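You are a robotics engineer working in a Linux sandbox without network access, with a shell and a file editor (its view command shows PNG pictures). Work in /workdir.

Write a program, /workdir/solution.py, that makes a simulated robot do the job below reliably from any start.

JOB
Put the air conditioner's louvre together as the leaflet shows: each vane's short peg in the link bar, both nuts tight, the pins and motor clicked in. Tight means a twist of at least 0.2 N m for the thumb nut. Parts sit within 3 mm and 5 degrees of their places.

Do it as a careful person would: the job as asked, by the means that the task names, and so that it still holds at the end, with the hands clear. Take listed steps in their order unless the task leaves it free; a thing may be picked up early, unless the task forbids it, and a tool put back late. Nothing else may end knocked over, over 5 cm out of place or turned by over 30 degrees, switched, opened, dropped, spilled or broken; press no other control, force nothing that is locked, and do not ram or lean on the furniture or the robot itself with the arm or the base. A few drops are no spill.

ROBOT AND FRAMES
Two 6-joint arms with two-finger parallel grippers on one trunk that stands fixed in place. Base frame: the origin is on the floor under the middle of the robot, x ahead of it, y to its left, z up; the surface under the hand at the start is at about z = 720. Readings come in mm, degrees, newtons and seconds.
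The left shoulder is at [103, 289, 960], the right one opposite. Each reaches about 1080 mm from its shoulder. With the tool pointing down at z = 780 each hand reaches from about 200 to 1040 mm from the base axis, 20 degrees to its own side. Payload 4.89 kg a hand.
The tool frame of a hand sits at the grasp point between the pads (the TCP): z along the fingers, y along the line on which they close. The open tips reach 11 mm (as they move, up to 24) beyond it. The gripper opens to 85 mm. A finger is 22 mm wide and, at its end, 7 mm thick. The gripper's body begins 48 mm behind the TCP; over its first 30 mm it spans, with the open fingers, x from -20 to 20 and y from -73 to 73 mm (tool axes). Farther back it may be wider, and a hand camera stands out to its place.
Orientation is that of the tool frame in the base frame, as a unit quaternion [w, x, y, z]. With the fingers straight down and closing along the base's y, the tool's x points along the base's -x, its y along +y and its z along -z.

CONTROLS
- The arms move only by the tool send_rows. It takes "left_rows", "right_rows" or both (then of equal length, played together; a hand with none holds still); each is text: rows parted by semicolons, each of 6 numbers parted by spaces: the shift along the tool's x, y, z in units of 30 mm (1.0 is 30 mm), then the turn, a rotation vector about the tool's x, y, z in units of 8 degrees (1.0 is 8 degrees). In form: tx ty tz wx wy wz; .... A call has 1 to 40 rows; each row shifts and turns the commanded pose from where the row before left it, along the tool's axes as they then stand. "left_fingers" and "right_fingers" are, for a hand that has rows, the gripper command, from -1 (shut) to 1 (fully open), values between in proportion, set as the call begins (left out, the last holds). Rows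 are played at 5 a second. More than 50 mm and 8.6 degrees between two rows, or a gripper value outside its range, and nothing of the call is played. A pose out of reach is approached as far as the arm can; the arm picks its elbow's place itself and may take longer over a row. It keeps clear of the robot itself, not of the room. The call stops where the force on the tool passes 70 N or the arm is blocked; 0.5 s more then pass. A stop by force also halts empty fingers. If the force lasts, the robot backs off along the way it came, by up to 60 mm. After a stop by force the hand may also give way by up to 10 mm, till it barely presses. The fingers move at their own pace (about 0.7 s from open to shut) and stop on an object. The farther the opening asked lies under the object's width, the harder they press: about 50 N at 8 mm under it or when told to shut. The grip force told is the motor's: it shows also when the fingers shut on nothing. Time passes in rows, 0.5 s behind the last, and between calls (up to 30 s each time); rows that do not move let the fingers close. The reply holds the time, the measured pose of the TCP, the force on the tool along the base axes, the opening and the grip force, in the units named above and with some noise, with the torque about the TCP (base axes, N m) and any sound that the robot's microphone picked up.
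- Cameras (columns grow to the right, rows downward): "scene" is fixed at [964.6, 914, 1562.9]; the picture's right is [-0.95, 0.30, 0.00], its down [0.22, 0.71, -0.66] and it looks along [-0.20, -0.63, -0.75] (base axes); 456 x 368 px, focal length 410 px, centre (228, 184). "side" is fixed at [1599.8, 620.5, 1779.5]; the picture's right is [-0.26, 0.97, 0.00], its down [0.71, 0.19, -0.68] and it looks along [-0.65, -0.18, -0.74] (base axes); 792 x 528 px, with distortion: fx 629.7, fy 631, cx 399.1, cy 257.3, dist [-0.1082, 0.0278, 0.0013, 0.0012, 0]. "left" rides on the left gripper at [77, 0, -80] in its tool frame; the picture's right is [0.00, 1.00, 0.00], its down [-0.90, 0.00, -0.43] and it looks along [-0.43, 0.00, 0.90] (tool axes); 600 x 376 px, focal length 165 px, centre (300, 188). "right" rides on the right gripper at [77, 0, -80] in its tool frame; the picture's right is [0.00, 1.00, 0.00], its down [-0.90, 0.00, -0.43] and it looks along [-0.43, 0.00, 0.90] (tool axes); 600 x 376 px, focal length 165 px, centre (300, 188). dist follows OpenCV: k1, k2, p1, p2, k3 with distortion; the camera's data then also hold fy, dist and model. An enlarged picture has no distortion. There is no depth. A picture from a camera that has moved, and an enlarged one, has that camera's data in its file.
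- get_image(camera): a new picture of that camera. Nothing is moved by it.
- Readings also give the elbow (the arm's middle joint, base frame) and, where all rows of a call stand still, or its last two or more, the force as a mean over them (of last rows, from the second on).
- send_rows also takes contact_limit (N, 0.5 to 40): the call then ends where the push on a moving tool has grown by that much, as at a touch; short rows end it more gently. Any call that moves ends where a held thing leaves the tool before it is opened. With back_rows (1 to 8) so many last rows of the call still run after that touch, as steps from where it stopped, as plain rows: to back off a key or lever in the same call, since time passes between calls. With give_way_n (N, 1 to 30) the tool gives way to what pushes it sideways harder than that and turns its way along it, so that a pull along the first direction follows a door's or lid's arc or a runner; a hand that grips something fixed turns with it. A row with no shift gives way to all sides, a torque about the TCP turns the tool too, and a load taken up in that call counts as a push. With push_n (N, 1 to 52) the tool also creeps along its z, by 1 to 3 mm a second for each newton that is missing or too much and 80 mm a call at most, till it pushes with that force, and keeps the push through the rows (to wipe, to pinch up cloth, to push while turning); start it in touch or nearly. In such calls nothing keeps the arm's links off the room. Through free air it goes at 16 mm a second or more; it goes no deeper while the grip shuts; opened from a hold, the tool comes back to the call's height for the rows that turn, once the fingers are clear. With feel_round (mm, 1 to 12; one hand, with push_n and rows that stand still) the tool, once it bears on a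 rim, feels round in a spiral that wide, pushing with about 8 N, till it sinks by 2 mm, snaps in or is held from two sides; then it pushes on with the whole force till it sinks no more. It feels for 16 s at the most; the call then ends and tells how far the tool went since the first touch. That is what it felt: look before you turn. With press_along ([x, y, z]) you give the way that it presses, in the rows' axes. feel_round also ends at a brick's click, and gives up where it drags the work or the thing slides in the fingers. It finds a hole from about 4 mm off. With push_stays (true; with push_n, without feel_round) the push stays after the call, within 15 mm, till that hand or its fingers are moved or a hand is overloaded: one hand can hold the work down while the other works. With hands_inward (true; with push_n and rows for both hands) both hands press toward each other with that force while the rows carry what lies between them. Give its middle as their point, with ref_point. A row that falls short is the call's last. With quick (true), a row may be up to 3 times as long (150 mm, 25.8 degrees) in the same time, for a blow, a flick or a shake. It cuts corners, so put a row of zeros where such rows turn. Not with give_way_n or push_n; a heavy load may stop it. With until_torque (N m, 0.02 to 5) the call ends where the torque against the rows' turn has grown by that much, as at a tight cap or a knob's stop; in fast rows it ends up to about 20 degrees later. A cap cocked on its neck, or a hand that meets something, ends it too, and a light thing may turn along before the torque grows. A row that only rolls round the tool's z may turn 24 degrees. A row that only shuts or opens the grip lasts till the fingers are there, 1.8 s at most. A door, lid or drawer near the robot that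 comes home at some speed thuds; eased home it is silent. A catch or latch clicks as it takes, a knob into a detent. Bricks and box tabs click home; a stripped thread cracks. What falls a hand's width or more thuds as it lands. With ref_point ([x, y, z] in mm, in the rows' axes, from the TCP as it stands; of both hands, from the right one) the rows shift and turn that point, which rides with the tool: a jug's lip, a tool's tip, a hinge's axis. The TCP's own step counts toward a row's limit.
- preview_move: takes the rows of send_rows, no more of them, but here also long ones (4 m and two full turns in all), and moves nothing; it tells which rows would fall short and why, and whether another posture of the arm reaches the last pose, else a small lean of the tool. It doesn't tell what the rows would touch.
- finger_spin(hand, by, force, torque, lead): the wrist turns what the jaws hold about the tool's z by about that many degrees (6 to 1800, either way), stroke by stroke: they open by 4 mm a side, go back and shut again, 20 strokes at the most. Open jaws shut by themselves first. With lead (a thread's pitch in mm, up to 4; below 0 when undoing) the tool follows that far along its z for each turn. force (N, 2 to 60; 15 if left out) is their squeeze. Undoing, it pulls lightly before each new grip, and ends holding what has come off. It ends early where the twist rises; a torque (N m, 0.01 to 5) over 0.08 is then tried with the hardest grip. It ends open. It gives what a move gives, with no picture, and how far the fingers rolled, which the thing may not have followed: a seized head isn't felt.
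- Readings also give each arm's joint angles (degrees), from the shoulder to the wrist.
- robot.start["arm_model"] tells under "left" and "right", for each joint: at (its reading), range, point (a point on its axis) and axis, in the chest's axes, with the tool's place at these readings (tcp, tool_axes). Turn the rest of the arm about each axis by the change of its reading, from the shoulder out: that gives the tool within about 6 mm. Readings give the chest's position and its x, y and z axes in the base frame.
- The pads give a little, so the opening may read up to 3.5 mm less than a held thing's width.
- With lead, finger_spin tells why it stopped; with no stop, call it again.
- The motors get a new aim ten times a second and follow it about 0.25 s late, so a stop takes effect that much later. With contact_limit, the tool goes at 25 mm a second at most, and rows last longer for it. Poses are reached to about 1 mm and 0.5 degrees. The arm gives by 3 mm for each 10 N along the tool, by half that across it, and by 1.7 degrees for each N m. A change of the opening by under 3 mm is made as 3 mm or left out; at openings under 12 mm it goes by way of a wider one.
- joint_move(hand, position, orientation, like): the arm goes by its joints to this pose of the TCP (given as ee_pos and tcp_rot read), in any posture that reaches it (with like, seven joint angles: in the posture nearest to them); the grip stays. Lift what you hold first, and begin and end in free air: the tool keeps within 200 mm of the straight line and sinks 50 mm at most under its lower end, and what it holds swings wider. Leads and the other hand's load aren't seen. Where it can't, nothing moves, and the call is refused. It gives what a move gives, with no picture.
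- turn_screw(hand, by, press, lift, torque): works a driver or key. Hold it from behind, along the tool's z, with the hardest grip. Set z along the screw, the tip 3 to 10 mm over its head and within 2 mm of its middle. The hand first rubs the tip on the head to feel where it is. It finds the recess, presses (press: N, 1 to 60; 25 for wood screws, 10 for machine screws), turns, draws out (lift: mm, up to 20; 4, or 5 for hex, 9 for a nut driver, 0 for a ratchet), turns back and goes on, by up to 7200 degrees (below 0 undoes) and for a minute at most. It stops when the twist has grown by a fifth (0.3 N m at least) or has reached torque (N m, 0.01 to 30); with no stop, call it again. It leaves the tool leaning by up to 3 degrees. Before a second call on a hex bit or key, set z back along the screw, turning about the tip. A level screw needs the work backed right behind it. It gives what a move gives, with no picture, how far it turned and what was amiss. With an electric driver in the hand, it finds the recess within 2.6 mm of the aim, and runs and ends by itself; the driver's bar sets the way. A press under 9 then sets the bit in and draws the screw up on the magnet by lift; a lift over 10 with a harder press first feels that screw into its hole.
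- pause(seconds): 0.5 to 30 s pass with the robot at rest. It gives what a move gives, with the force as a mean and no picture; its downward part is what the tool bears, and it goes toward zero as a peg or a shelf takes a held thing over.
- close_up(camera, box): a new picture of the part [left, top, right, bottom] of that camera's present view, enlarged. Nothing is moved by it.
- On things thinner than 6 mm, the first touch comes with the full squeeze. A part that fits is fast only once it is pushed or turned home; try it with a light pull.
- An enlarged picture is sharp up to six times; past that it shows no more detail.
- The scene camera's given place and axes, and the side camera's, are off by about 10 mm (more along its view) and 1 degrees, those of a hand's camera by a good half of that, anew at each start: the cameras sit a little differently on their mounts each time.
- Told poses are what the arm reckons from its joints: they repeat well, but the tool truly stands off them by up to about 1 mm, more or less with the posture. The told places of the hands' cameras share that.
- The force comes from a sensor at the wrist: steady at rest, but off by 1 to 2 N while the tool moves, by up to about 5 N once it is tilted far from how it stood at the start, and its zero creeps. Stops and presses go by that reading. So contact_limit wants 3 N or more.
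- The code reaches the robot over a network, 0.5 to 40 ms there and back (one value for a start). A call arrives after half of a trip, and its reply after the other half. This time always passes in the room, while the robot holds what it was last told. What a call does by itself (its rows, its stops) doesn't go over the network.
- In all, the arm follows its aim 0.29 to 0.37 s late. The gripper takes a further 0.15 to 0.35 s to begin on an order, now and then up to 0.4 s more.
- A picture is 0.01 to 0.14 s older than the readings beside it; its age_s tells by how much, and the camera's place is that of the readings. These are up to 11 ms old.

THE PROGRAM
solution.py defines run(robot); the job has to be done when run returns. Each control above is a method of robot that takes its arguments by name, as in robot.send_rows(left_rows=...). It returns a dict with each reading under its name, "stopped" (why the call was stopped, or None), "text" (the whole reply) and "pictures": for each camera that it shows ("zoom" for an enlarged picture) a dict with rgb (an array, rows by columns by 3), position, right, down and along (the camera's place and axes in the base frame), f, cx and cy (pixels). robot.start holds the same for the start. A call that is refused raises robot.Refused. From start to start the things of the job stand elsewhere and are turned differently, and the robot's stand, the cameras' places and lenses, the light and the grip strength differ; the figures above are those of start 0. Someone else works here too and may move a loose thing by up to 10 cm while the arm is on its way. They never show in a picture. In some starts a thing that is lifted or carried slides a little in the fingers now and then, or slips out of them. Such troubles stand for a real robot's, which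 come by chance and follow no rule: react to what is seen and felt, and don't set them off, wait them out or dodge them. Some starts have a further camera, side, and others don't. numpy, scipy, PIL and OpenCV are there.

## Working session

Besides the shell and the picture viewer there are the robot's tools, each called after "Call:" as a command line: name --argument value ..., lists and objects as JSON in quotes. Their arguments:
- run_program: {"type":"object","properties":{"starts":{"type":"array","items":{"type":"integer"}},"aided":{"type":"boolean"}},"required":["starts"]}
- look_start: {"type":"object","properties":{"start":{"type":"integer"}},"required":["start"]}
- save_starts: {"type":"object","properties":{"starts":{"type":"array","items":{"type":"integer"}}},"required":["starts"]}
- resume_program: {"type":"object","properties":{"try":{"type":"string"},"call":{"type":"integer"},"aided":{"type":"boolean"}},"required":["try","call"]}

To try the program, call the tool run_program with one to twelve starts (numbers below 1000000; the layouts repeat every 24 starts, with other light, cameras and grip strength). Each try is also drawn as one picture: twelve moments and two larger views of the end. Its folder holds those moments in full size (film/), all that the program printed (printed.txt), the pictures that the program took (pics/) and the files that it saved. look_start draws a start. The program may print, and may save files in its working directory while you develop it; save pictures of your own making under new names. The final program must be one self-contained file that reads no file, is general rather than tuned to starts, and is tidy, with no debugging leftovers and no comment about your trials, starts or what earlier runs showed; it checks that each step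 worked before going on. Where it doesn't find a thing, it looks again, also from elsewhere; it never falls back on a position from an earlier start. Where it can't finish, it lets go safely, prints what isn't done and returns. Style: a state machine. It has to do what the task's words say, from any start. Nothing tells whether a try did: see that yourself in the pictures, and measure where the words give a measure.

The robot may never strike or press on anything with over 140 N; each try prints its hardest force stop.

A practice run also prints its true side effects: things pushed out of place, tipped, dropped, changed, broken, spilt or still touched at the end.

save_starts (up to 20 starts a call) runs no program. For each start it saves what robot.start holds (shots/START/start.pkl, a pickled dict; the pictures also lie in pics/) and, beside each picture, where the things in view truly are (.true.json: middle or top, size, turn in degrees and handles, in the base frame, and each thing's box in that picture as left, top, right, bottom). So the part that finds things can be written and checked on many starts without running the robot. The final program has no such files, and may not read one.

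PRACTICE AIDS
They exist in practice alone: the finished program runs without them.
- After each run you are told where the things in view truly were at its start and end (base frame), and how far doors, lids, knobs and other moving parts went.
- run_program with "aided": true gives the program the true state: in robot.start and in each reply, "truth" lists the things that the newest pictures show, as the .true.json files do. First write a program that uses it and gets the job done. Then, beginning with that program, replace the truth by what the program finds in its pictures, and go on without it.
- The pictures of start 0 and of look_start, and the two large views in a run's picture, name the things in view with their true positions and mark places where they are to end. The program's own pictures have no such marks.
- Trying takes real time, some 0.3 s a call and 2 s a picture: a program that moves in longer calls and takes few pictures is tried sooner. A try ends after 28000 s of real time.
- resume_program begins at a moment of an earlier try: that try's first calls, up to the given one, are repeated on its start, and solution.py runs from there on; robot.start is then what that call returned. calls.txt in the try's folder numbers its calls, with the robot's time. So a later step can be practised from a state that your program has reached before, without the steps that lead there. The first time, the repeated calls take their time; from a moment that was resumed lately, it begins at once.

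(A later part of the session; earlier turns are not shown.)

View /workdir/v/a.png

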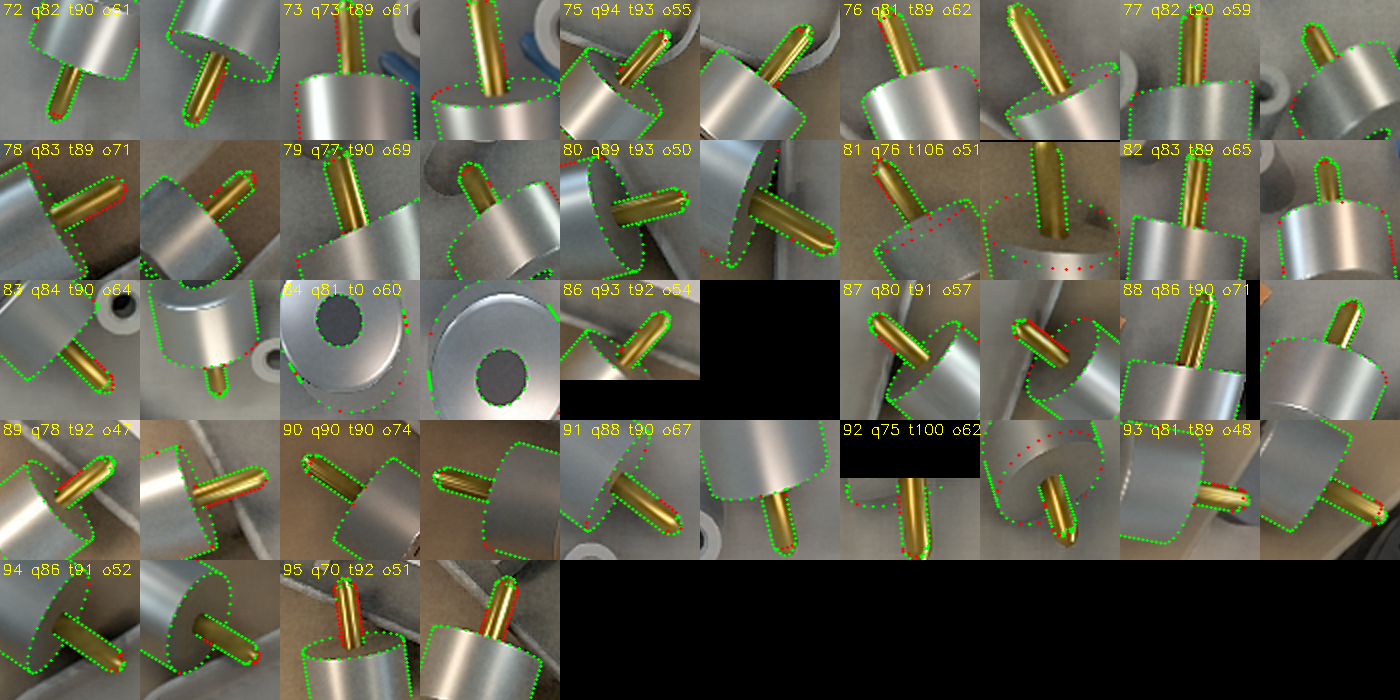

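```bash
cd /workdir; wc -l src/*.py; cat build.sh; cat src/00_header.py src/10_geometry.py src/20_shape.py
```

```text
    23 src/00_header.py
    92 src/10_geometry.py
   182 src/20_shape.py
   205 src/25_models.py
   168 src/30_view.py
   177 src/35_search.py
   261 src/40_arm.py
   147 src/45_grasps.py
    27 src/50_planning.py
   187 src/55_cell.py
   247 src/60_plans.py
   342 src/65_skills.py
   195 src/70_job.py
  2253 total
#!/bin/bash
cd /workdir; cat src/*.py "$@" > solution.py; python3 -c "import ast;ast.parse(open('solution.py').read())"
"""Puts the air conditioner's louvre together as its leaflet shows.

Every part is found and measured by fitting its edge model to pictures of the hand cameras.
A part that lies on its side is passed from hand to hand until the fitting hand holds it upright.
Lengths are in mm, angles in degrees and forces in N unless a name says otherwise.
"""

import functools
import itertools

import cv2
import numpy as np
from scipy.spatial.transform import Rotation

TABLE = 720.0                           # height of the table top
FAINT_EDGE, CLEAR_EDGE = 0.008, 0.04    # relative change of brightness over a pixel
DIRECTIONS = 12                         # edge directions told apart in a coarse search
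ROW_SHIFT, ROW_TURN = 45.0, 8.0         # the longest row that is sent
TOUCH = 4.0                             # the push that counts as a touch


class Setback(Exception):
    """A step did not work as planned, so the robot has to look again."""


# ---------------------------------------------------------------- geometry

EX, EY, EZ = np.eye(3)


def unit(v):
    v = np.asarray(v, float)
    return v / np.maximum(np.linalg.norm(v, axis=-1, keepdims=True), 1e-12)


def turn(axis, degrees):
    return Rotation.from_rotvec(unit(axis) * np.radians(degrees)).as_matrix()


def heading(degrees):
    return np.array([np.cos(np.radians(degrees)), np.sin(np.radians(degrees)), 0.0])


def bearing(v):
    return float(np.degrees(np.arctan2(v[1], v[0])))


def angle_between(a, b):
    return float(np.degrees(np.arccos(np.clip(unit(a) @ unit(b), -1, 1))))


def axes_from(z, y):
    """The rotation whose z axis is z and whose y axis is as near to y as can be."""
    z = unit(z)
    x = np.cross(y, z)
    if np.linalg.norm(x) < 1e-6:
        x = np.cross(np.roll(z, 1) + EX, z)
    x = unit(x)
    return np.column_stack([x, np.cross(z, x), z])


def evenly(rows, most):
    return rows[np.linspace(0, len(rows) - 1, min(len(rows), most)).astype(int)]


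def grid(*steps):
    return np.array(list(itertools.product(*steps)), float)


class Pose:
    """A rigid transform: position p in mm and rotation matrix R."""

    def __init__(self, p=(0, 0, 0), R=None):
        self.p = np.array(p, float)
        self.R = np.eye(3) if R is None else np.array(R, float)

    x = property(lambda self: self.R[:, 0])
    y = property(lambda self: self.R[:, 1])
    z = property(lambda self: self.R[:, 2])

    def __matmul__(self, other):
        return Pose(self(other.p), self.R @ other.R)

    def __call__(self, points):
        return np.asarray(points, float) @ self.R.T + self.p

    def local(self, points):
        return (np.asarray(points, float) - self.p) @ self.R

    def inverse(self):
        return Pose(-self.p @ self.R, self.R.T)

    def shifted(self, by):
        return Pose(self.p + by, self.R)

    def nudged(self, twist):
        """Shifted and turned along its own axes (mm, radians)."""
        return self @ Pose(twist[:3], Rotation.from_rotvec(twist[3:]).as_matrix())

    def twist_to(self, other):
        step = self.inverse() @ other
        return np.r_[step.p, Rotation.from_matrix(step.R).as_rotvec()]

    def gap_to(self, other):
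        """Distance in mm and angle in degrees."""
        twist = self.twist_to(other)
        return np.linalg.norm(twist[:3]), np.degrees(np.linalg.norm(twist[3:]))

    def toward(self, other, share):
        return self.nudged(self.twist_to(other) * share)


def pointing_down(position, camera_bearing):
    """A tool pose with the fingers straight down and the camera toward that bearing."""
    return Pose(position, axes_from(-EZ, heading(camera_bearing - 90)))


# ---------------------------------------------------------------- shapes

def spread(a, b, step):
    """Shares from 0 to 1 that sample the way from a to b about every step."""
    count = max(1, int(round(np.linalg.norm(np.subtract(b, a)) / step)))
    return (np.arange(count) + 0.5) / count


class Shape:
    """A rigid thing as edges that a camera can see and as solids that hide and obstruct.

    An edge sample has a place, a direction, the normals of its two faces, a shade (the direction toward its darker
    side where that is known, else zero) and the radius by which it is rounded off."""

    def __init__(self, grain=6.0):
        self.grain = grain                  # the least spacing of the balls that fill it
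        self.edges = np.zeros((0, 6, 3))
        self.rounds = np.zeros((0, 6))      # centre x, y, z, radius, slope, side
        self.boxes = np.zeros((0, 2, 3))    # middle, half size
        self.rods = np.zeros((0, 5))        # middle x, y, z, radius, half length

    def add_edges(self, *columns):
        columns = np.broadcast_arrays(*(np.asarray(c, float) for c in columns))
        self.edges = np.concatenate([self.edges, np.stack(columns, 1)])

    def line(self, a, b, face, other_face, step, shade=(0, 0, 0)):
        a, b = np.array(a, float), np.array(b, float)
        places = a + np.outer(spread(a, b, step), b - a)
        self.add_edges(places, unit(b - a), face, other_face, shade, 0)

    def ring(self, centre, radius, up, count=24, hole=False, rounding=0.0):
        """The rim of a flat face that looks along up * z, or of a hole in that face."""
        angles = (np.arange(count) + 0.5) * 2 * np.pi / count
        out = np.column_stack([np.cos(angles), np.sin(angles), 0 * angles])
        self.add_edges(np.add(centre, radius * out), np.cross(EZ, out), up * EZ,
                       up * EZ if hole else out, -out * hole, rounding)

    def solid(self, low, high):
        low, high = np.array(low, float), np.array(high, float)
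        self.boxes = np.concatenate([self.boxes, [[(low + high) / 2, (high - low) / 2]]])

    def rod(self, low, high, radius, at=(0, 0)):
        self.rods = np.vstack([self.rods, [*at, (low + high) / 2, radius, (high - low) / 2]])

    def block(self, low, high, step, bottom=True, solid=True):
        if solid:
            self.solid(low, high)
        ends = np.array([low, high], float)
        for along in range(3):
            i, j = (along + 1) % 3, (along + 2) % 3
            for side_i, side_j in itertools.product((0, 1), repeat=2):
                a, b = ends.copy()
                a[i] = b[i] = ends[side_i, i]
                a[j] = b[j] = ends[side_j, j]
                if bottom or b[2] > ends[0, 2]:
                    self.line(a, b, np.eye(3)[i] * (2 * side_i - 1), np.eye(3)[j] * (2 * side_j - 1), step)

    def lathe(self, profile, step, at=(0, 0), solid=True):
        """A turned surface round the z axis through at; the profile is pairs of z and radius."""
        for (z0, r0), (z1, r1) in zip(profile, profile[1:]):
            for share, side in itertools.product(spread([z0, r0], [z1, r1], step), (-1, 1)):
                row = [*at, z0 + share * (z1 - z0), r0 + share * (r1 - r0), (r1 - r0) / (z1 - z0), side]
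                self.rounds = np.vstack([self.rounds, row])
            if solid:
                self.rod(z0, z1, min(r0, r1), at)

    def include(self, other, at, outlined=True):
        """Takes in another shape, shifted by at: its solids, and its edges too if it is outlined."""
        def shifted(rows):
            rows = rows.copy()
            rows.reshape(len(rows), np.prod(rows.shape[1:]))[:, :3] += at
            return rows

        for name in ("boxes", "rods", "edges", "rounds")[:4 if outlined else 2]:
            setattr(self, name, np.concatenate([getattr(self, name), shifted(getattr(other, name))]))

    def outline(self, eye):
        """For all samples the place, how far rounding moves it, the direction, the shade and whether it faces the eye.

        A rounded edge shows only where it is a silhouette."""
        places, directions, face, other_face, shades, roundings = self.edges.transpose(1, 0, 2)
        sight, corner = unit(eye - places), face + other_face
        cosines = np.array([(sight * face).sum(1), (sight * other_face).sum(1)])
        facing = (cosines.max(0) > 0.08) & ((cosines.min(0) < 0) | (roundings[:, 0] == 0))
        normals = unit(np.cross(directions, sight))
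        insets = roundings * (normals * np.sign((normals * corner).sum(1, keepdims=True)) - corner)
        centres, (radii, slopes, sides) = self.rounds[:, :3], self.rounds[:, 3:].T
        to_eye = eye - centres
        cosine = (radii + slopes * to_eye[:, 2]) / np.maximum(np.hypot(to_eye[:, 0], to_eye[:, 1]), 1e-6)
        angles = np.arctan2(to_eye[:, 1], to_eye[:, 0]) + sides * np.arccos(np.clip(cosine, -1, 1))
        out = np.column_stack([np.cos(angles), np.sin(angles), 0 * angles])
        return (np.vstack([places, centres + radii[:, None] * out]),
                np.vstack([insets, 0 * out]),
                np.vstack([directions, unit(EZ + slopes[:, None] * out)]),
                np.vstack([shades, 0 * out]),
                np.r_[facing, np.abs(cosine) < 0.95])

    def visible_outline(self, eye):
        """The samples that the eye sees: places, the directions across them, and their shades (-1, 0, 1)."""
        places, insets, directions, shades, seen = self.outline(eye)
        across = np.cross(directions, unit(places - eye))
        seen &= np.linalg.norm(across, axis=1) > 0.15
        seen[seen] = ~self.hides(eye, places[seen], -0.25)
        across = unit(across[seen])
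        return (places + insets)[seen], across, np.sign((across * shades[seen]).sum(1))

    def hides(self, eye, points, swell):
        """Which points lie behind the solids, when these are grown by swell mm."""
        rays = points - eye
        housing = 35 / np.linalg.norm(rays, axis=1, keepdims=True)      # the camera's own housing hides nothing
        rays = np.where(np.abs(rays) < 1e-9, 1e-9, rays)[:, None]
        middle, half = self.boxes[:, 0] - eye, np.maximum(self.boxes[:, 1] + swell, 0)
        a, b = (middle - half) / rays, (middle + half) / rays
        enter, leave = np.minimum(a, b).max(2), np.maximum(a, b).min(2)
        hidden = (np.maximum(enter, housing) < np.minimum(leave, 1)).any(1)
        middle, radii, half = self.rods[:, :3] - eye, self.rods[:, 3] + swell, self.rods[:, 4] + swell
        a, b = (middle[:, 2] - half) / rays[..., 2], (middle[:, 2] + half) / rays[..., 2]
        flat = (rays[..., :2] ** 2).sum(2)
        nearest = (rays[..., :2] * middle[:, :2]).sum(2) / flat
        chord = np.sqrt(np.maximum(nearest ** 2 - ((middle[:, :2] ** 2).sum(1) - radii ** 2) / flat, 0))
        enter = np.maximum(np.minimum(a, b), nearest - chord)
        leave = np.minimum(np.maximum(a, b), nearest + chord)
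        return hidden | (np.maximum(enter, housing) < np.minimum(leave, 1)).any(1)

    def distance(self, points):
        """Signed distance from each point to the nearest solid."""
        points = points[:, None]
        in_box = np.abs(points - self.boxes[:, 0]) - self.boxes[:, 1]
        to_rod = points - self.rods[:, :3]
        in_rod = np.stack([np.hypot(to_rod[..., 0], to_rod[..., 1]), np.abs(to_rod[..., 2])], 2) - self.rods[:, 3:]
        each = [np.linalg.norm(np.maximum(d, 0), axis=2) + np.minimum(d.max(2), 0) for d in (in_box, in_rod)]
        return np.hstack(each).min(1)

    def balls(self):
        """Balls that fill the solids: rows of centre and radius."""
        solids = [(*box, np.inf) for box in self.boxes] + [(rod[:3], rod[[3, 3, 4]], rod[3]) for rod in self.rods]
        balls = []
        for middle, half, rim in solids:
            radius = half.min()
            counts = np.ceil((half - radius) / max(0.8 * radius, self.grain) - 0.05).astype(int)
            offsets = grid(*(np.linspace(-h, h, n + 1) if n else [0] for h, n in zip(half - radius, counts)))
            offsets[:, :2] *= np.minimum(1, (rim - radius) / (np.hypot(*offsets[:, :2].T) + 1e-9))[:, None]
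            balls += [[*(middle + offset), radius] for offset in offsets]
        return np.array(balls)

    def bounds(self):
        """Centre and radius of a ball round the whole shape."""
        centres, radii = self.balls[:, :3], self.balls[:, 3]
        centre = (centres.min(0) + centres.max(0)) / 2
        return centre, (np.linalg.norm(centres - centre, axis=1) + 1.8 * radii).max()


def placed(balls, pose):
    return np.column_stack([pose(balls[:, :3]), balls[:, 3]])


def gap_between(balls, others):
    distances = np.linalg.norm(balls[:, None, :3] - others[:, :3], axis=2)
    return (distances - balls[:, 3:] - others[:, 3]).min()


def gaps_to_shapes(balls, shapes, enough=50.0):
    """For each ball its least gap to the pairs of shape and pose, counted up to enough."""
    gaps = np.full(len(balls), float(enough))
    for shape, pose in shapes:
        centre, radius = shape.bounds
        near = np.linalg.norm(balls[:, :3] - pose(centre), axis=1) - balls[:, 3] - radius < gaps
        if near.any():
            gaps[near] = np.minimum(gaps[near], shape.distance(pose.local(balls[near, :3])) - balls[near, 3])
    return gaps


def gap_to_shapes(balls, shapes, enough=50.0):
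    return gaps_to_shapes(balls, shapes, enough).min()


def height_over_table(balls):
    return (balls[:, 2] - balls[:, 3]).min() - TABLE
```

```bash
cd /workdir; cat src/25_models.py src/30_view.py
```

```text
# ---------------------------------------------------------------- the parts

HOLES = 34.0 * np.arange(-3, 4)     # along the frame, from left to right as seen from its front
STUDS = (-137.0, 137.0)
BASE_HEIGHT, POST_HEIGHT, STUD_TOP, RAIL_THICKNESS = 24.0, 124.0, 146.0, 10.0
CHANNEL, CHANNEL_DEPTH, POST_WIDTH = 18.0, 8.0, 34.8
BLADE = (-14.6, 24.1)               # the vane's edges, from its axis toward the short peg
SHANK = 18.8
TRAY_LENGTH, TRAY_WIDTH = 330.0, 249.0


def frame_shape():
    """Origin in the middle hole of the base; y points to the channel at the back."""
    frame = Shape(grain=12)
    base = np.array([[-150, -42, -BASE_HEIGHT], [150, 42, 0]])
    frame.block(*base, 10, bottom=False, solid=False)
    for end, axis, wall in ((1, 0, -116), (0, 0, 116), (1, 1, CHANNEL - 7), (0, 1, CHANNEL + 7), (1, 2, -CHANNEL_DEPTH)):
        piece = base.copy()
        piece[end, axis] = wall
        frame.solid(*piece)
    for x in HOLES:
        frame.ring([x, 0, 0], 3.65, 1, 12, hole=True)
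    for side in (-1, 1):
        y, x = CHANNEL + 7 * side, STUDS[1] * side
        frame.line([-116, y, 0], [116, y, 0], EZ, EZ, 8, -side * EY)
        frame.line([116 * side, CHANNEL - 7, 0], [116 * side, CHANNEL + 7, 0], EZ, EZ, 2.5, -side * EX)
        frame.block([x - 8.8, -POST_WIDTH / 2, 0], [x + 8.8, POST_WIDTH / 2, POST_HEIGHT - 0.5], 8, bottom=False)
        frame.lathe([(POST_HEIGHT, 2.95), (STUD_TOP - 1, 2.95)], 2, (x, 0))
        frame.ring([x, 0, STUD_TOP], 2.0, 1, 8)
    return frame


def link_shape():
    """Origin in the middle hole of the top face."""
    link = Shape()
    link.block([-113, -6, -6], [113, 6, 0], 4)
    for x in HOLES:
        link.ring([x, 0, 0], 3.3, 1, 12, hole=True)
    for x in (-17, 17):
        link.block([x - 3.8, -5.8, 0], [x + 3.8, 5.8, 17.5], 3, bottom=False)
    return link


def rail_shape():
    """Origin under the middle hole."""
    rail = Shape(grain=10)
    rail.block([-148, -17, 0], [148, 17, RAIL_THICKNESS], 6)
    for x in (*HOLES, *STUDS):
        rail.ring([x, 0, RAIL_THICKNESS], 3.7 if x in STUDS else 3.16, 1, 16, hole=True)
    return rail


def vane_shape():
    """Origin under the lower hub; y points to the short peg."""
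    vane = Shape(grain=10)
    vane.lathe([(-16, 2.0), (-13.7, 3.4), (0, 3.4)], 1.5)
    vane.lathe([(0, 7.45), (4.1, 7.45)], 1.5)
    vane.lathe([(4.1, 7.45), (11.7, 3.2)], 2.5)
    vane.lathe([(103.2, 3.6), (109.3, 7.45)], 2.5)
    vane.lathe([(109.3, 7.45), (122, 7.45)], 1.5)
    vane.lathe([(-7, 1.1), (-4.9, 2.45), (1.8, 2.45)], 1.2, (0, CHANNEL))
    vane.ring([0, 0, -16], 2.0, -1, 6)
    vane.ring([0, 0, 0], 7.45, -1, 16)
    vane.ring([0, 0, 122], 7.45, 1, 20)
    vane.solid([-0.3, BLADE[0], 1.8], [0.3, BLADE[1], 111])
    vane.solid([-1.8, BLADE[0] + 7, 4], [1.8, BLADE[1] - 7, 109])
    for y in BLADE:
        vane.line([0, y, 1.8], [0, y, 111], EX, -EX, 5)
        vane.line([0, y, 111], [0, 8 * np.sign(y), 111], EX, -EX, 1.5)
    vane.line([0, BLADE[0], 1.8], [0, -8, 1.8], EX, -EX, 1.5)
    vane.line([0, 8, 1.8], [0, 15, 1.8], EX, -EX, 1.5)
    return vane


def pin_shape(radius, height, rounding, disc=0):
    """A pin, or the motor with the dark disc on its back. Origin under the head."""
    pin = Shape(grain=3)
    pin.lathe([(-SHANK, 1.15), (2.4 - SHANK, 2.88), (0, 2.88)], 1.2)
    pin.lathe([(0, radius), (height - rounding, radius)], 1.2, solid=False)
    pin.rod(0, height, radius)
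    pin.ring([0, 0, -SHANK], 1.15, -1, 6)
    pin.ring([0, 0, 2.4 - SHANK], 2.88, -1, 14, rounding=0.05)
    pin.ring([0, 0, 0], radius, -1, 32)
    pin.ring([0, 0, height], radius, 1, 32, rounding=rounding)
    if disc:
        pin.ring([0, 0, height], disc, 1, 16, hole=True)
    return pin


def nut_shape():
    """Origin under the boss."""
    nut = Shape(grain=3)
    nut.lathe([(0, 7.9), (8, 7.9)], 1.2)
    nut.lathe([(8, 13.7), (20, 13.7)], 1.2)
    for z, radius, up in ((0, 7.9, -1), (8, 13.4, -1), (20, 13.4, 1)):
        nut.ring([0, 0, z], radius, up, 32)
    nut.ring([0, 0, 0], 3.3, -1, 10, hole=True)
    nut.ring([0, 0, 20], 3.1, 1, 10, hole=True)
    return nut


def tray_shape(sockets, radius, height, rests=()):
    """Origin on the table under the middle."""
    tray, half = Shape(grain=20), np.array([TRAY_LENGTH, TRAY_WIDTH, 0]) / 2
    tray.solid(-half, half + 4 * EZ)
    for side, (across, along) in itertools.product((-1, 1), ((EX, EY), (EY, EX))):
        middle, run = half * across * side, half * along
        ends = np.array([middle - run, middle + run - 3 * side * across + 10 * EZ])
        tray.solid(ends.min(0), ends.max(0))
        for inset in (0, 3):
            top = middle + 10 * EZ - inset * side * across
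            tray.line(top - run + 20 * along, top + run - 20 * along, EZ, EZ, 14)
    for x, y in sockets:
        tray.lathe([(4, radius), (height, radius)], 10, (x, y))
        tray.ring([x, y, height], radius, 1, 8)
        tray.ring([x, y, height], radius * 0.46, 1, 8, hole=True)
    for x in rests:
        tray.block([x - 2, 2, 4], [x + 2, 116, 16], 30, bottom=False)
    return tray


def rod_shape(low, high, radius):
    rod = Shape()
    rod.rod(low, high, radius)
    return rod


class Way:
    """A way for a thing to lie: its rotation, and the turn about the vertical after which it looks alike.

    The paint, a range of warmth (red against blue) and one of brightness, covers the patch or else all of it."""

    def __init__(self, rotation, period, paint, patch=None):
        self.rotation, self.period, self.paint, self.patch = rotation, period, paint, patch


class Kind:
    """What things of one kind have in common.

    The wobble lists the rolls, pitches and yaws by which a thing may be off one of its ways to lie.
    The lookalikes are poses, from the true one, for which a thing is easily taken."""

    def __init__(self, name, shape, ways, wobble, lookalikes=(), loose=True):
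        self.name, self.shape, self.ways, self.lookalikes, self.loose = name, shape, ways, lookalikes, loose
        self.wobble = grid(*wobble)


class Thing:
    """A thing on the table, and how well the pictures bore its pose out."""

    def __init__(self, kind, pose, support=1.0):
        self.kind, self.pose, self.support = kind, pose, support

    middle = property(lambda self: self.pose(self.kind.shape.bounds[0]))
    body = property(lambda self: (self.kind.shape, self.pose))


def tilted(tilts, paint, patch=None):
    return [Way(turn(EY, tilt), 360 if tilt % 180 else 1, paint, patch) for tilt in tilts]


BLUE, ORANGE, GOLD = ((-1, -0.17), (0, 255)), ((0.42, 1), (0, 255)), ((0.36, 1), (0, 255))
WHITE, GREY = ((-0.15, 0.15), (125, 255)), ((-0.15, 0.16), (0, 255))
SLATE, BLACK = ((-0.16, 0.13), (0, 105)), ((-0.16, 0.13), (0, 66))

YAWING = ([0], [0], np.arange(-6, 6.1, 1.0))
ROCKING, PITCHING = ([0], (-4, 0, 4), (-1, 1)), ([0], (-15, 0, 15), [0])


def aliases(shifts, turns=(0,)):
    return [Pose([x, y, 0], turn(EZ, yaw)) for x, y in shifts for yaw in turns if x or y or yaw]


PARTS_TRAY = Kind("parts tray", tray_shape([*grid((-24, 31, 86), (-33.5, -86.3)), (-74, -58.4)], 7.45, 24, (-74.5, 74.5)),
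                  [Way(np.eye(3), 360, GREY)], YAWING, aliases(grid((-55, 0, 55), (-52.8, 0, 52.8)), (0, 180)), False)
VANE_TRAY = Kind("vane tray", tray_shape([*grid([56.3], (-82, -27.3, 27.3, 82)), *grid([-43.3], (-54.7, 0, 54.7))], 8.7, 21),
                 [Way(np.eye(3), 360, GREY)], YAWING, aliases(grid([0], (-54.7, 0, 54.7)), (0, 180)), False)
LINK = Kind("link bar", link_shape(), [Way(np.eye(3), 180, ORANGE), Way(turn(EX, 90), 360, ORANGE)], ROCKING, aliases(grid(HOLES, [0])))
VANE = Kind("vane", vane_shape(), tilted((90, -90), SLATE), ((-15, 0, 15), (-8, 0, 8), [0]))
RAIL = Kind("top rail", rail_shape(), [Way(np.eye(3), 180, WHITE)], ROCKING, aliases(grid(HOLES, [0])))
NUT = Kind("thumb nut", nut_shape(), tilted((0, 45, 90, 135, 180), BLACK), PITCHING)
PIN = Kind("pin", pin_shape(6.9, 11.9, 2.4), tilted((0, 60, 90, 120, 180), BLUE), PITCHING)
MOTOR = Kind("motor", pin_shape(13.95, 19.2, 2.0, 5.0), tilted((0,), BLACK, rod_shape(17, 19, 5))
             + tilted((60, 90, 120, 180), GOLD, rod_shape(-SHANK, 0, 3)), PITCHING)
PARTS, ROUND = (LINK, VANE, RAIL, NUT, PIN, MOTOR), (NUT, PIN, MOTOR)

RAIL_TOP = POST_HEIGHT + RAIL_THICKNESS
LEAFLET = [(LINK, Pose([0, CHANNEL, -2])),          # the parts in their order, and their places in the frame
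           *((VANE, Pose([x, 0, 0])) for x in HOLES),
           (RAIL, Pose([0, 0, POST_HEIGHT])),
           *((NUT, Pose([x, 0, RAIL_TOP])) for x in STUDS),
           *((PIN, Pose([x, 0, RAIL_TOP])) for x in HOLES if x),
           (MOTOR, Pose([0, 0, RAIL_TOP]))]


@functools.lru_cache(None)
def frame_after(steps):
    """The frame with the parts of so many steps in it. The link and the vanes have play, so their edges are left out."""
    shape = frame_shape()
    for kind, place in LEAFLET[:steps]:
        shape.include(kind.shape, place.p, outlined=kind not in (LINK, VANE))
    return Kind("frame", shape, [Way(np.eye(3), 360, WHITE, frame_shape())], YAWING,
                aliases(grid(HOLES, [0]), (0, 180)), False)


# ---------------------------------------------------------------- pictures and edge fitting

class View:
    """A picture with its pinhole camera; the camera's axes are right, down and along."""

    def __init__(self, picture, camera, tool=None, screens=()):
        self.rgb = picture["rgb"]
        self.camera, self.tool = camera, tool
        self.f = picture["f"]
        self.centre = np.array([picture["cx"], picture["cy"]]) - 0.5
        self.screens = list(screens)        # (shape, pose) of what may stand in the way
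        self.smooth = cv2.GaussianBlur(np.float32(self.rgb), (0, 0), 0.7)
        self.valid = np.pad(np.ones(np.subtract(self.rgb.shape[:2], 8), bool), 4)
        self.maps = {}

    def project(self, points):
        seen = self.camera.local(points)
        return self.centre + self.f * seen[..., :2] / np.maximum(seen[..., 2:], 1e-3)

    def rays(self, pixels):
        flat = (np.asarray(pixels, float) - self.centre) / self.f
        return np.concatenate([flat, np.ones_like(flat[..., :1])], -1) @ self.camera.R.T

    def on_level(self, pixels, z):
        rays = self.rays(pixels)
        return self.camera.p + rays * (z - self.camera.p[2]) / np.minimum(rays[..., 2:], -1e-3)

    def shows(self, points, owner=(None, None)):
        """Which points are in the picture and not screened; the body that owns them does not count as a screen."""
        pixels = self.project(points)
        seen = np.all((pixels > 3) & (pixels < np.subtract(self.rgb.shape[1::-1], 4)), axis=1)
        rays = unit(points - self.camera.p)
        for shape, pose in self.screens:
            centre, radius = shape.bounds
            centre = pose(centre) - self.camera.p
            behind = seen & (centre @ centre - np.maximum(rays @ centre, 0) ** 2 < radius ** 2)
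            if behind.any() and not (shape is owner[0] and np.linalg.norm(pose.p - owner[1].p) < 15):
                seen[behind] = ~shape.hides(pose.local(self.camera.p), pose.local(points[behind]), 0.6)
        return seen

    def outline(self, shape, pose):
        """The shape's visible outline as far as this picture shows it, in the base frame."""
        places, across, shades = shape.visible_outline(pose.local(self.camera.p))
        seen = self.shows(pose(places), (shape, pose))
        return pose(places[seen]), across[seen] @ pose.R.T, shades[seen]

    def contrast_across(self, places, across, shades, reach):
        """Edge strength on a line across each sample, a pixel a step, and the mm that a step stands for."""
        pixels = self.project(places)
        normals = unit((across @ self.camera.R)[:, :2])
        per_pixel = 1 / ((self.project(places + across * 0.01) - pixels) * normals).sum(1) * 0.01
        half = int(np.clip(np.ceil(reach / np.median(per_pixel)), 2, 60))
        line = pixels[:, None] + np.arange(-half - 2, half + 3)[:, None] * normals[:, None]
        along = normals[:, None, ::-1] * [1, -1]
        colours = sum(cv2.remap(self.smooth, (line + side * along).astype(np.float32), None, cv2.INTER_LINEAR,
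                                borderMode=cv2.BORDER_REPLICATE) for side in (-1.2, 0, 1.2)) / 3
        slopes = (colours[:, 2:] - colours[:, :-2]) / 2
        strength = np.sqrt((slopes ** 2).mean(2)) / (colours.mean((1, 2))[:, None] + 25)
        strength[shades[:, None] * slopes.sum(2) > 0] = 0
        return strength, per_pixel

    def match(self, shape, pose, reach):
        """For each visible sample the edge that it most likely belongs to, within reach mm.

        Rows hold the place, the direction across, the offset along it in mm, the mm a pixel
        and how clear the edge is (0 to 1)."""
        places, across, shades = self.outline(shape, pose)
        if len(places) == 0:
            return np.zeros((0, 9))
        strength, per_pixel = self.contrast_across(places, across, shades, reach)
        before, peak, after = strength[:, :-2], strength[:, 1:-1], strength[:, 2:]
        half = peak.shape[1] // 2
        steps = np.arange(-half, half + 1)
        appeal = np.sqrt(peak) * ((peak >= before) & (peak > after)) * np.exp(-(steps / half) ** 2)
        rows, best = np.arange(len(places)), appeal.argmax(1)
        before, peak, after = before[rows, best], peak[rows, best], after[rows, best]
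        fraction = np.clip((after - before) / np.maximum(4 * peak - 2 * (before + after), 1e-9), -0.5, 0.5)
        clear = np.clip((peak - FAINT_EDGE) / (CLEAR_EDGE - FAINT_EDGE), 0, 1) * (appeal[rows, best] > 0)
        return np.column_stack([places, across, (steps[best] + fraction) * per_pixel, per_pixel, clear])

    def edge_maps(self, tolerance):
        """For each of the directions, how clear an edge across it is within tolerance pixels (0 to 255)."""
        if tolerance in self.maps:
            return self.maps[tolerance]
        du, dv = (cv2.Sobel(self.smooth, cv2.CV_32F, *order, scale=1 / 8) for order in ((1, 0), (0, 1)))
        light = (cv2.blur(self.smooth.mean(2), (7, 7)) + 25) ** 2
        uu, uv, vv = ((a * b).mean(2) / light for a, b in ((du, du), (du, dv), (dv, dv)))
        disc = cv2.getStructuringElement(cv2.MORPH_ELLIPSE, (2 * tolerance + 1,) * 2)
        maps = []
        for angle in np.arange(DIRECTIONS) * 2 * np.pi / DIRECTIONS:
            excess = (uu - vv) * np.float32(np.cos(angle)) + 2 * uv * np.float32(np.sin(angle)) - 0.6 * (uu + vv)
            clear = np.clip((np.sqrt(np.maximum(excess / 0.4, 0)) - FAINT_EDGE) / CLEAR_EDGE, 0, 1) * self.valid
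            maps.append(cv2.blur(cv2.dilate(np.uint8(255 * clear), disc), (tolerance + 1 | 1,) * 2))
        return self.maps.setdefault(tolerance, np.array(maps))

    def layers(self, across):
        """Which of the edge maps belongs to each of these directions."""
        normals = across @ self.camera.R
        return np.round(np.arctan2(normals[:, 1], normals[:, 0]) / np.pi * DIRECTIONS).astype(int) % DIRECTIONS

    def sample(self, maps, layers, places, shifts):
        """The mean of the maps at the places, for each shift of them."""
        seen = (self.camera.local(places) + (shifts @ self.camera.R)[:, None]).astype(np.float32)
        u, v = (np.clip(self.centre[i] + 0.5 + self.f * seen[..., i] / seen[..., 2], 0, maps.shape[2 - i] - 1)
                .astype(np.int32) for i in (0, 1))
        return maps[layers, v, u].mean(1) / 255

    def agreement(self, shape, pose, shifts, tolerance):
        """How well the shape's edges lie on the picture's (0 to 1), for each shift of the pose."""
        places, across, _ = self.outline(shape, pose)
        if len(places) < 12:
            return np.zeros(len(shifts))
        return self.sample(self.edge_maps(tolerance), self.layers(evenly(across, 90)), evenly(places, 90), shifts)


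def twist_slopes(matches, pose):
    """How far each matched sample moves across its edge for a twist of the pose."""
    places, across = pose.local(matches[:, :3]), matches[:, 3:6] @ pose.R
    return np.hstack([across, np.cross(places, across)])


def robust_step(slopes, matches, reach, pull, stiffness):
    """Least squares that disregards stray matches and is drawn toward pull; gives step and information."""
    offsets, per_pixel, clear = matches[:, 6:].T
    step = np.zeros(slopes.shape[1])
    for tolerance in (1.0, 0.6, 0.4, 0.3):
        scale = np.maximum(reach * tolerance, per_pixel * 0.8)
        weights = clear / (1 + ((offsets - slopes @ step) / scale) ** 2) ** 2 / (per_pixel ** 2 + 0.04)
        information = slopes.T @ (slopes * weights[:, None]) + stiffness
        step = np.linalg.solve(information, slopes.T @ (weights * offsets) + stiffness @ pull)
    return step, information


def borne_out(matches):
    """For each sample how clear an edge lies right where it is (0 to 1)."""
    offsets, per_pixel, clear = matches[:, 6:].T
    return np.sqrt(clear) * (np.abs(offsets) < 0.35 + 0.8 * per_pixel)


def support(shape, pose, views):
    """The share of the shape's visible outline that the views bear out."""
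    scores = borne_out(np.vstack([view.match(shape, pose, 0.5) for view in views]))
    return float(scores.mean()) if len(scores) >= 12 else 0.0


def likeliest(shape, poses, views):
    """Of these poses the one with the most samples that are borne out and the fewest that are not."""
    def balance(pose):
        return sum((borne_out(view.match(shape, pose, 0.5)) - 0.4).sum() for view in views)

    return max(poses, key=balance) if len(poses) > 1 else poses[0]


def fit(shape, start, views, reaches, slack, anchor=None):
    """The pose near start at which the shape's edges lie on those of the views, and its support.

    The slack tells how far start may be off: mm along and degrees about its own axes, or those of the anchor."""
    link = (anchor or start).inverse() @ start
    transfer = np.block([[link.R, np.cross(link.p, link.R.T).T], [np.zeros((3, 3)), link.R]])
    stiffness = transfer.T @ np.diag(1 / np.r_[slack[:3], np.radians(slack[3:])] ** 2) @ transfer
    pose = start
    for reach in reaches:
        matches = np.vstack([view.match(shape, pose, reach) for view in views])
        step, _ = robust_step(twist_slopes(matches, pose), matches, reach, pose.twist_to(start), stiffness)
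        pose = pose.nudged(step)
    return pose, support(shape, pose, views)
```

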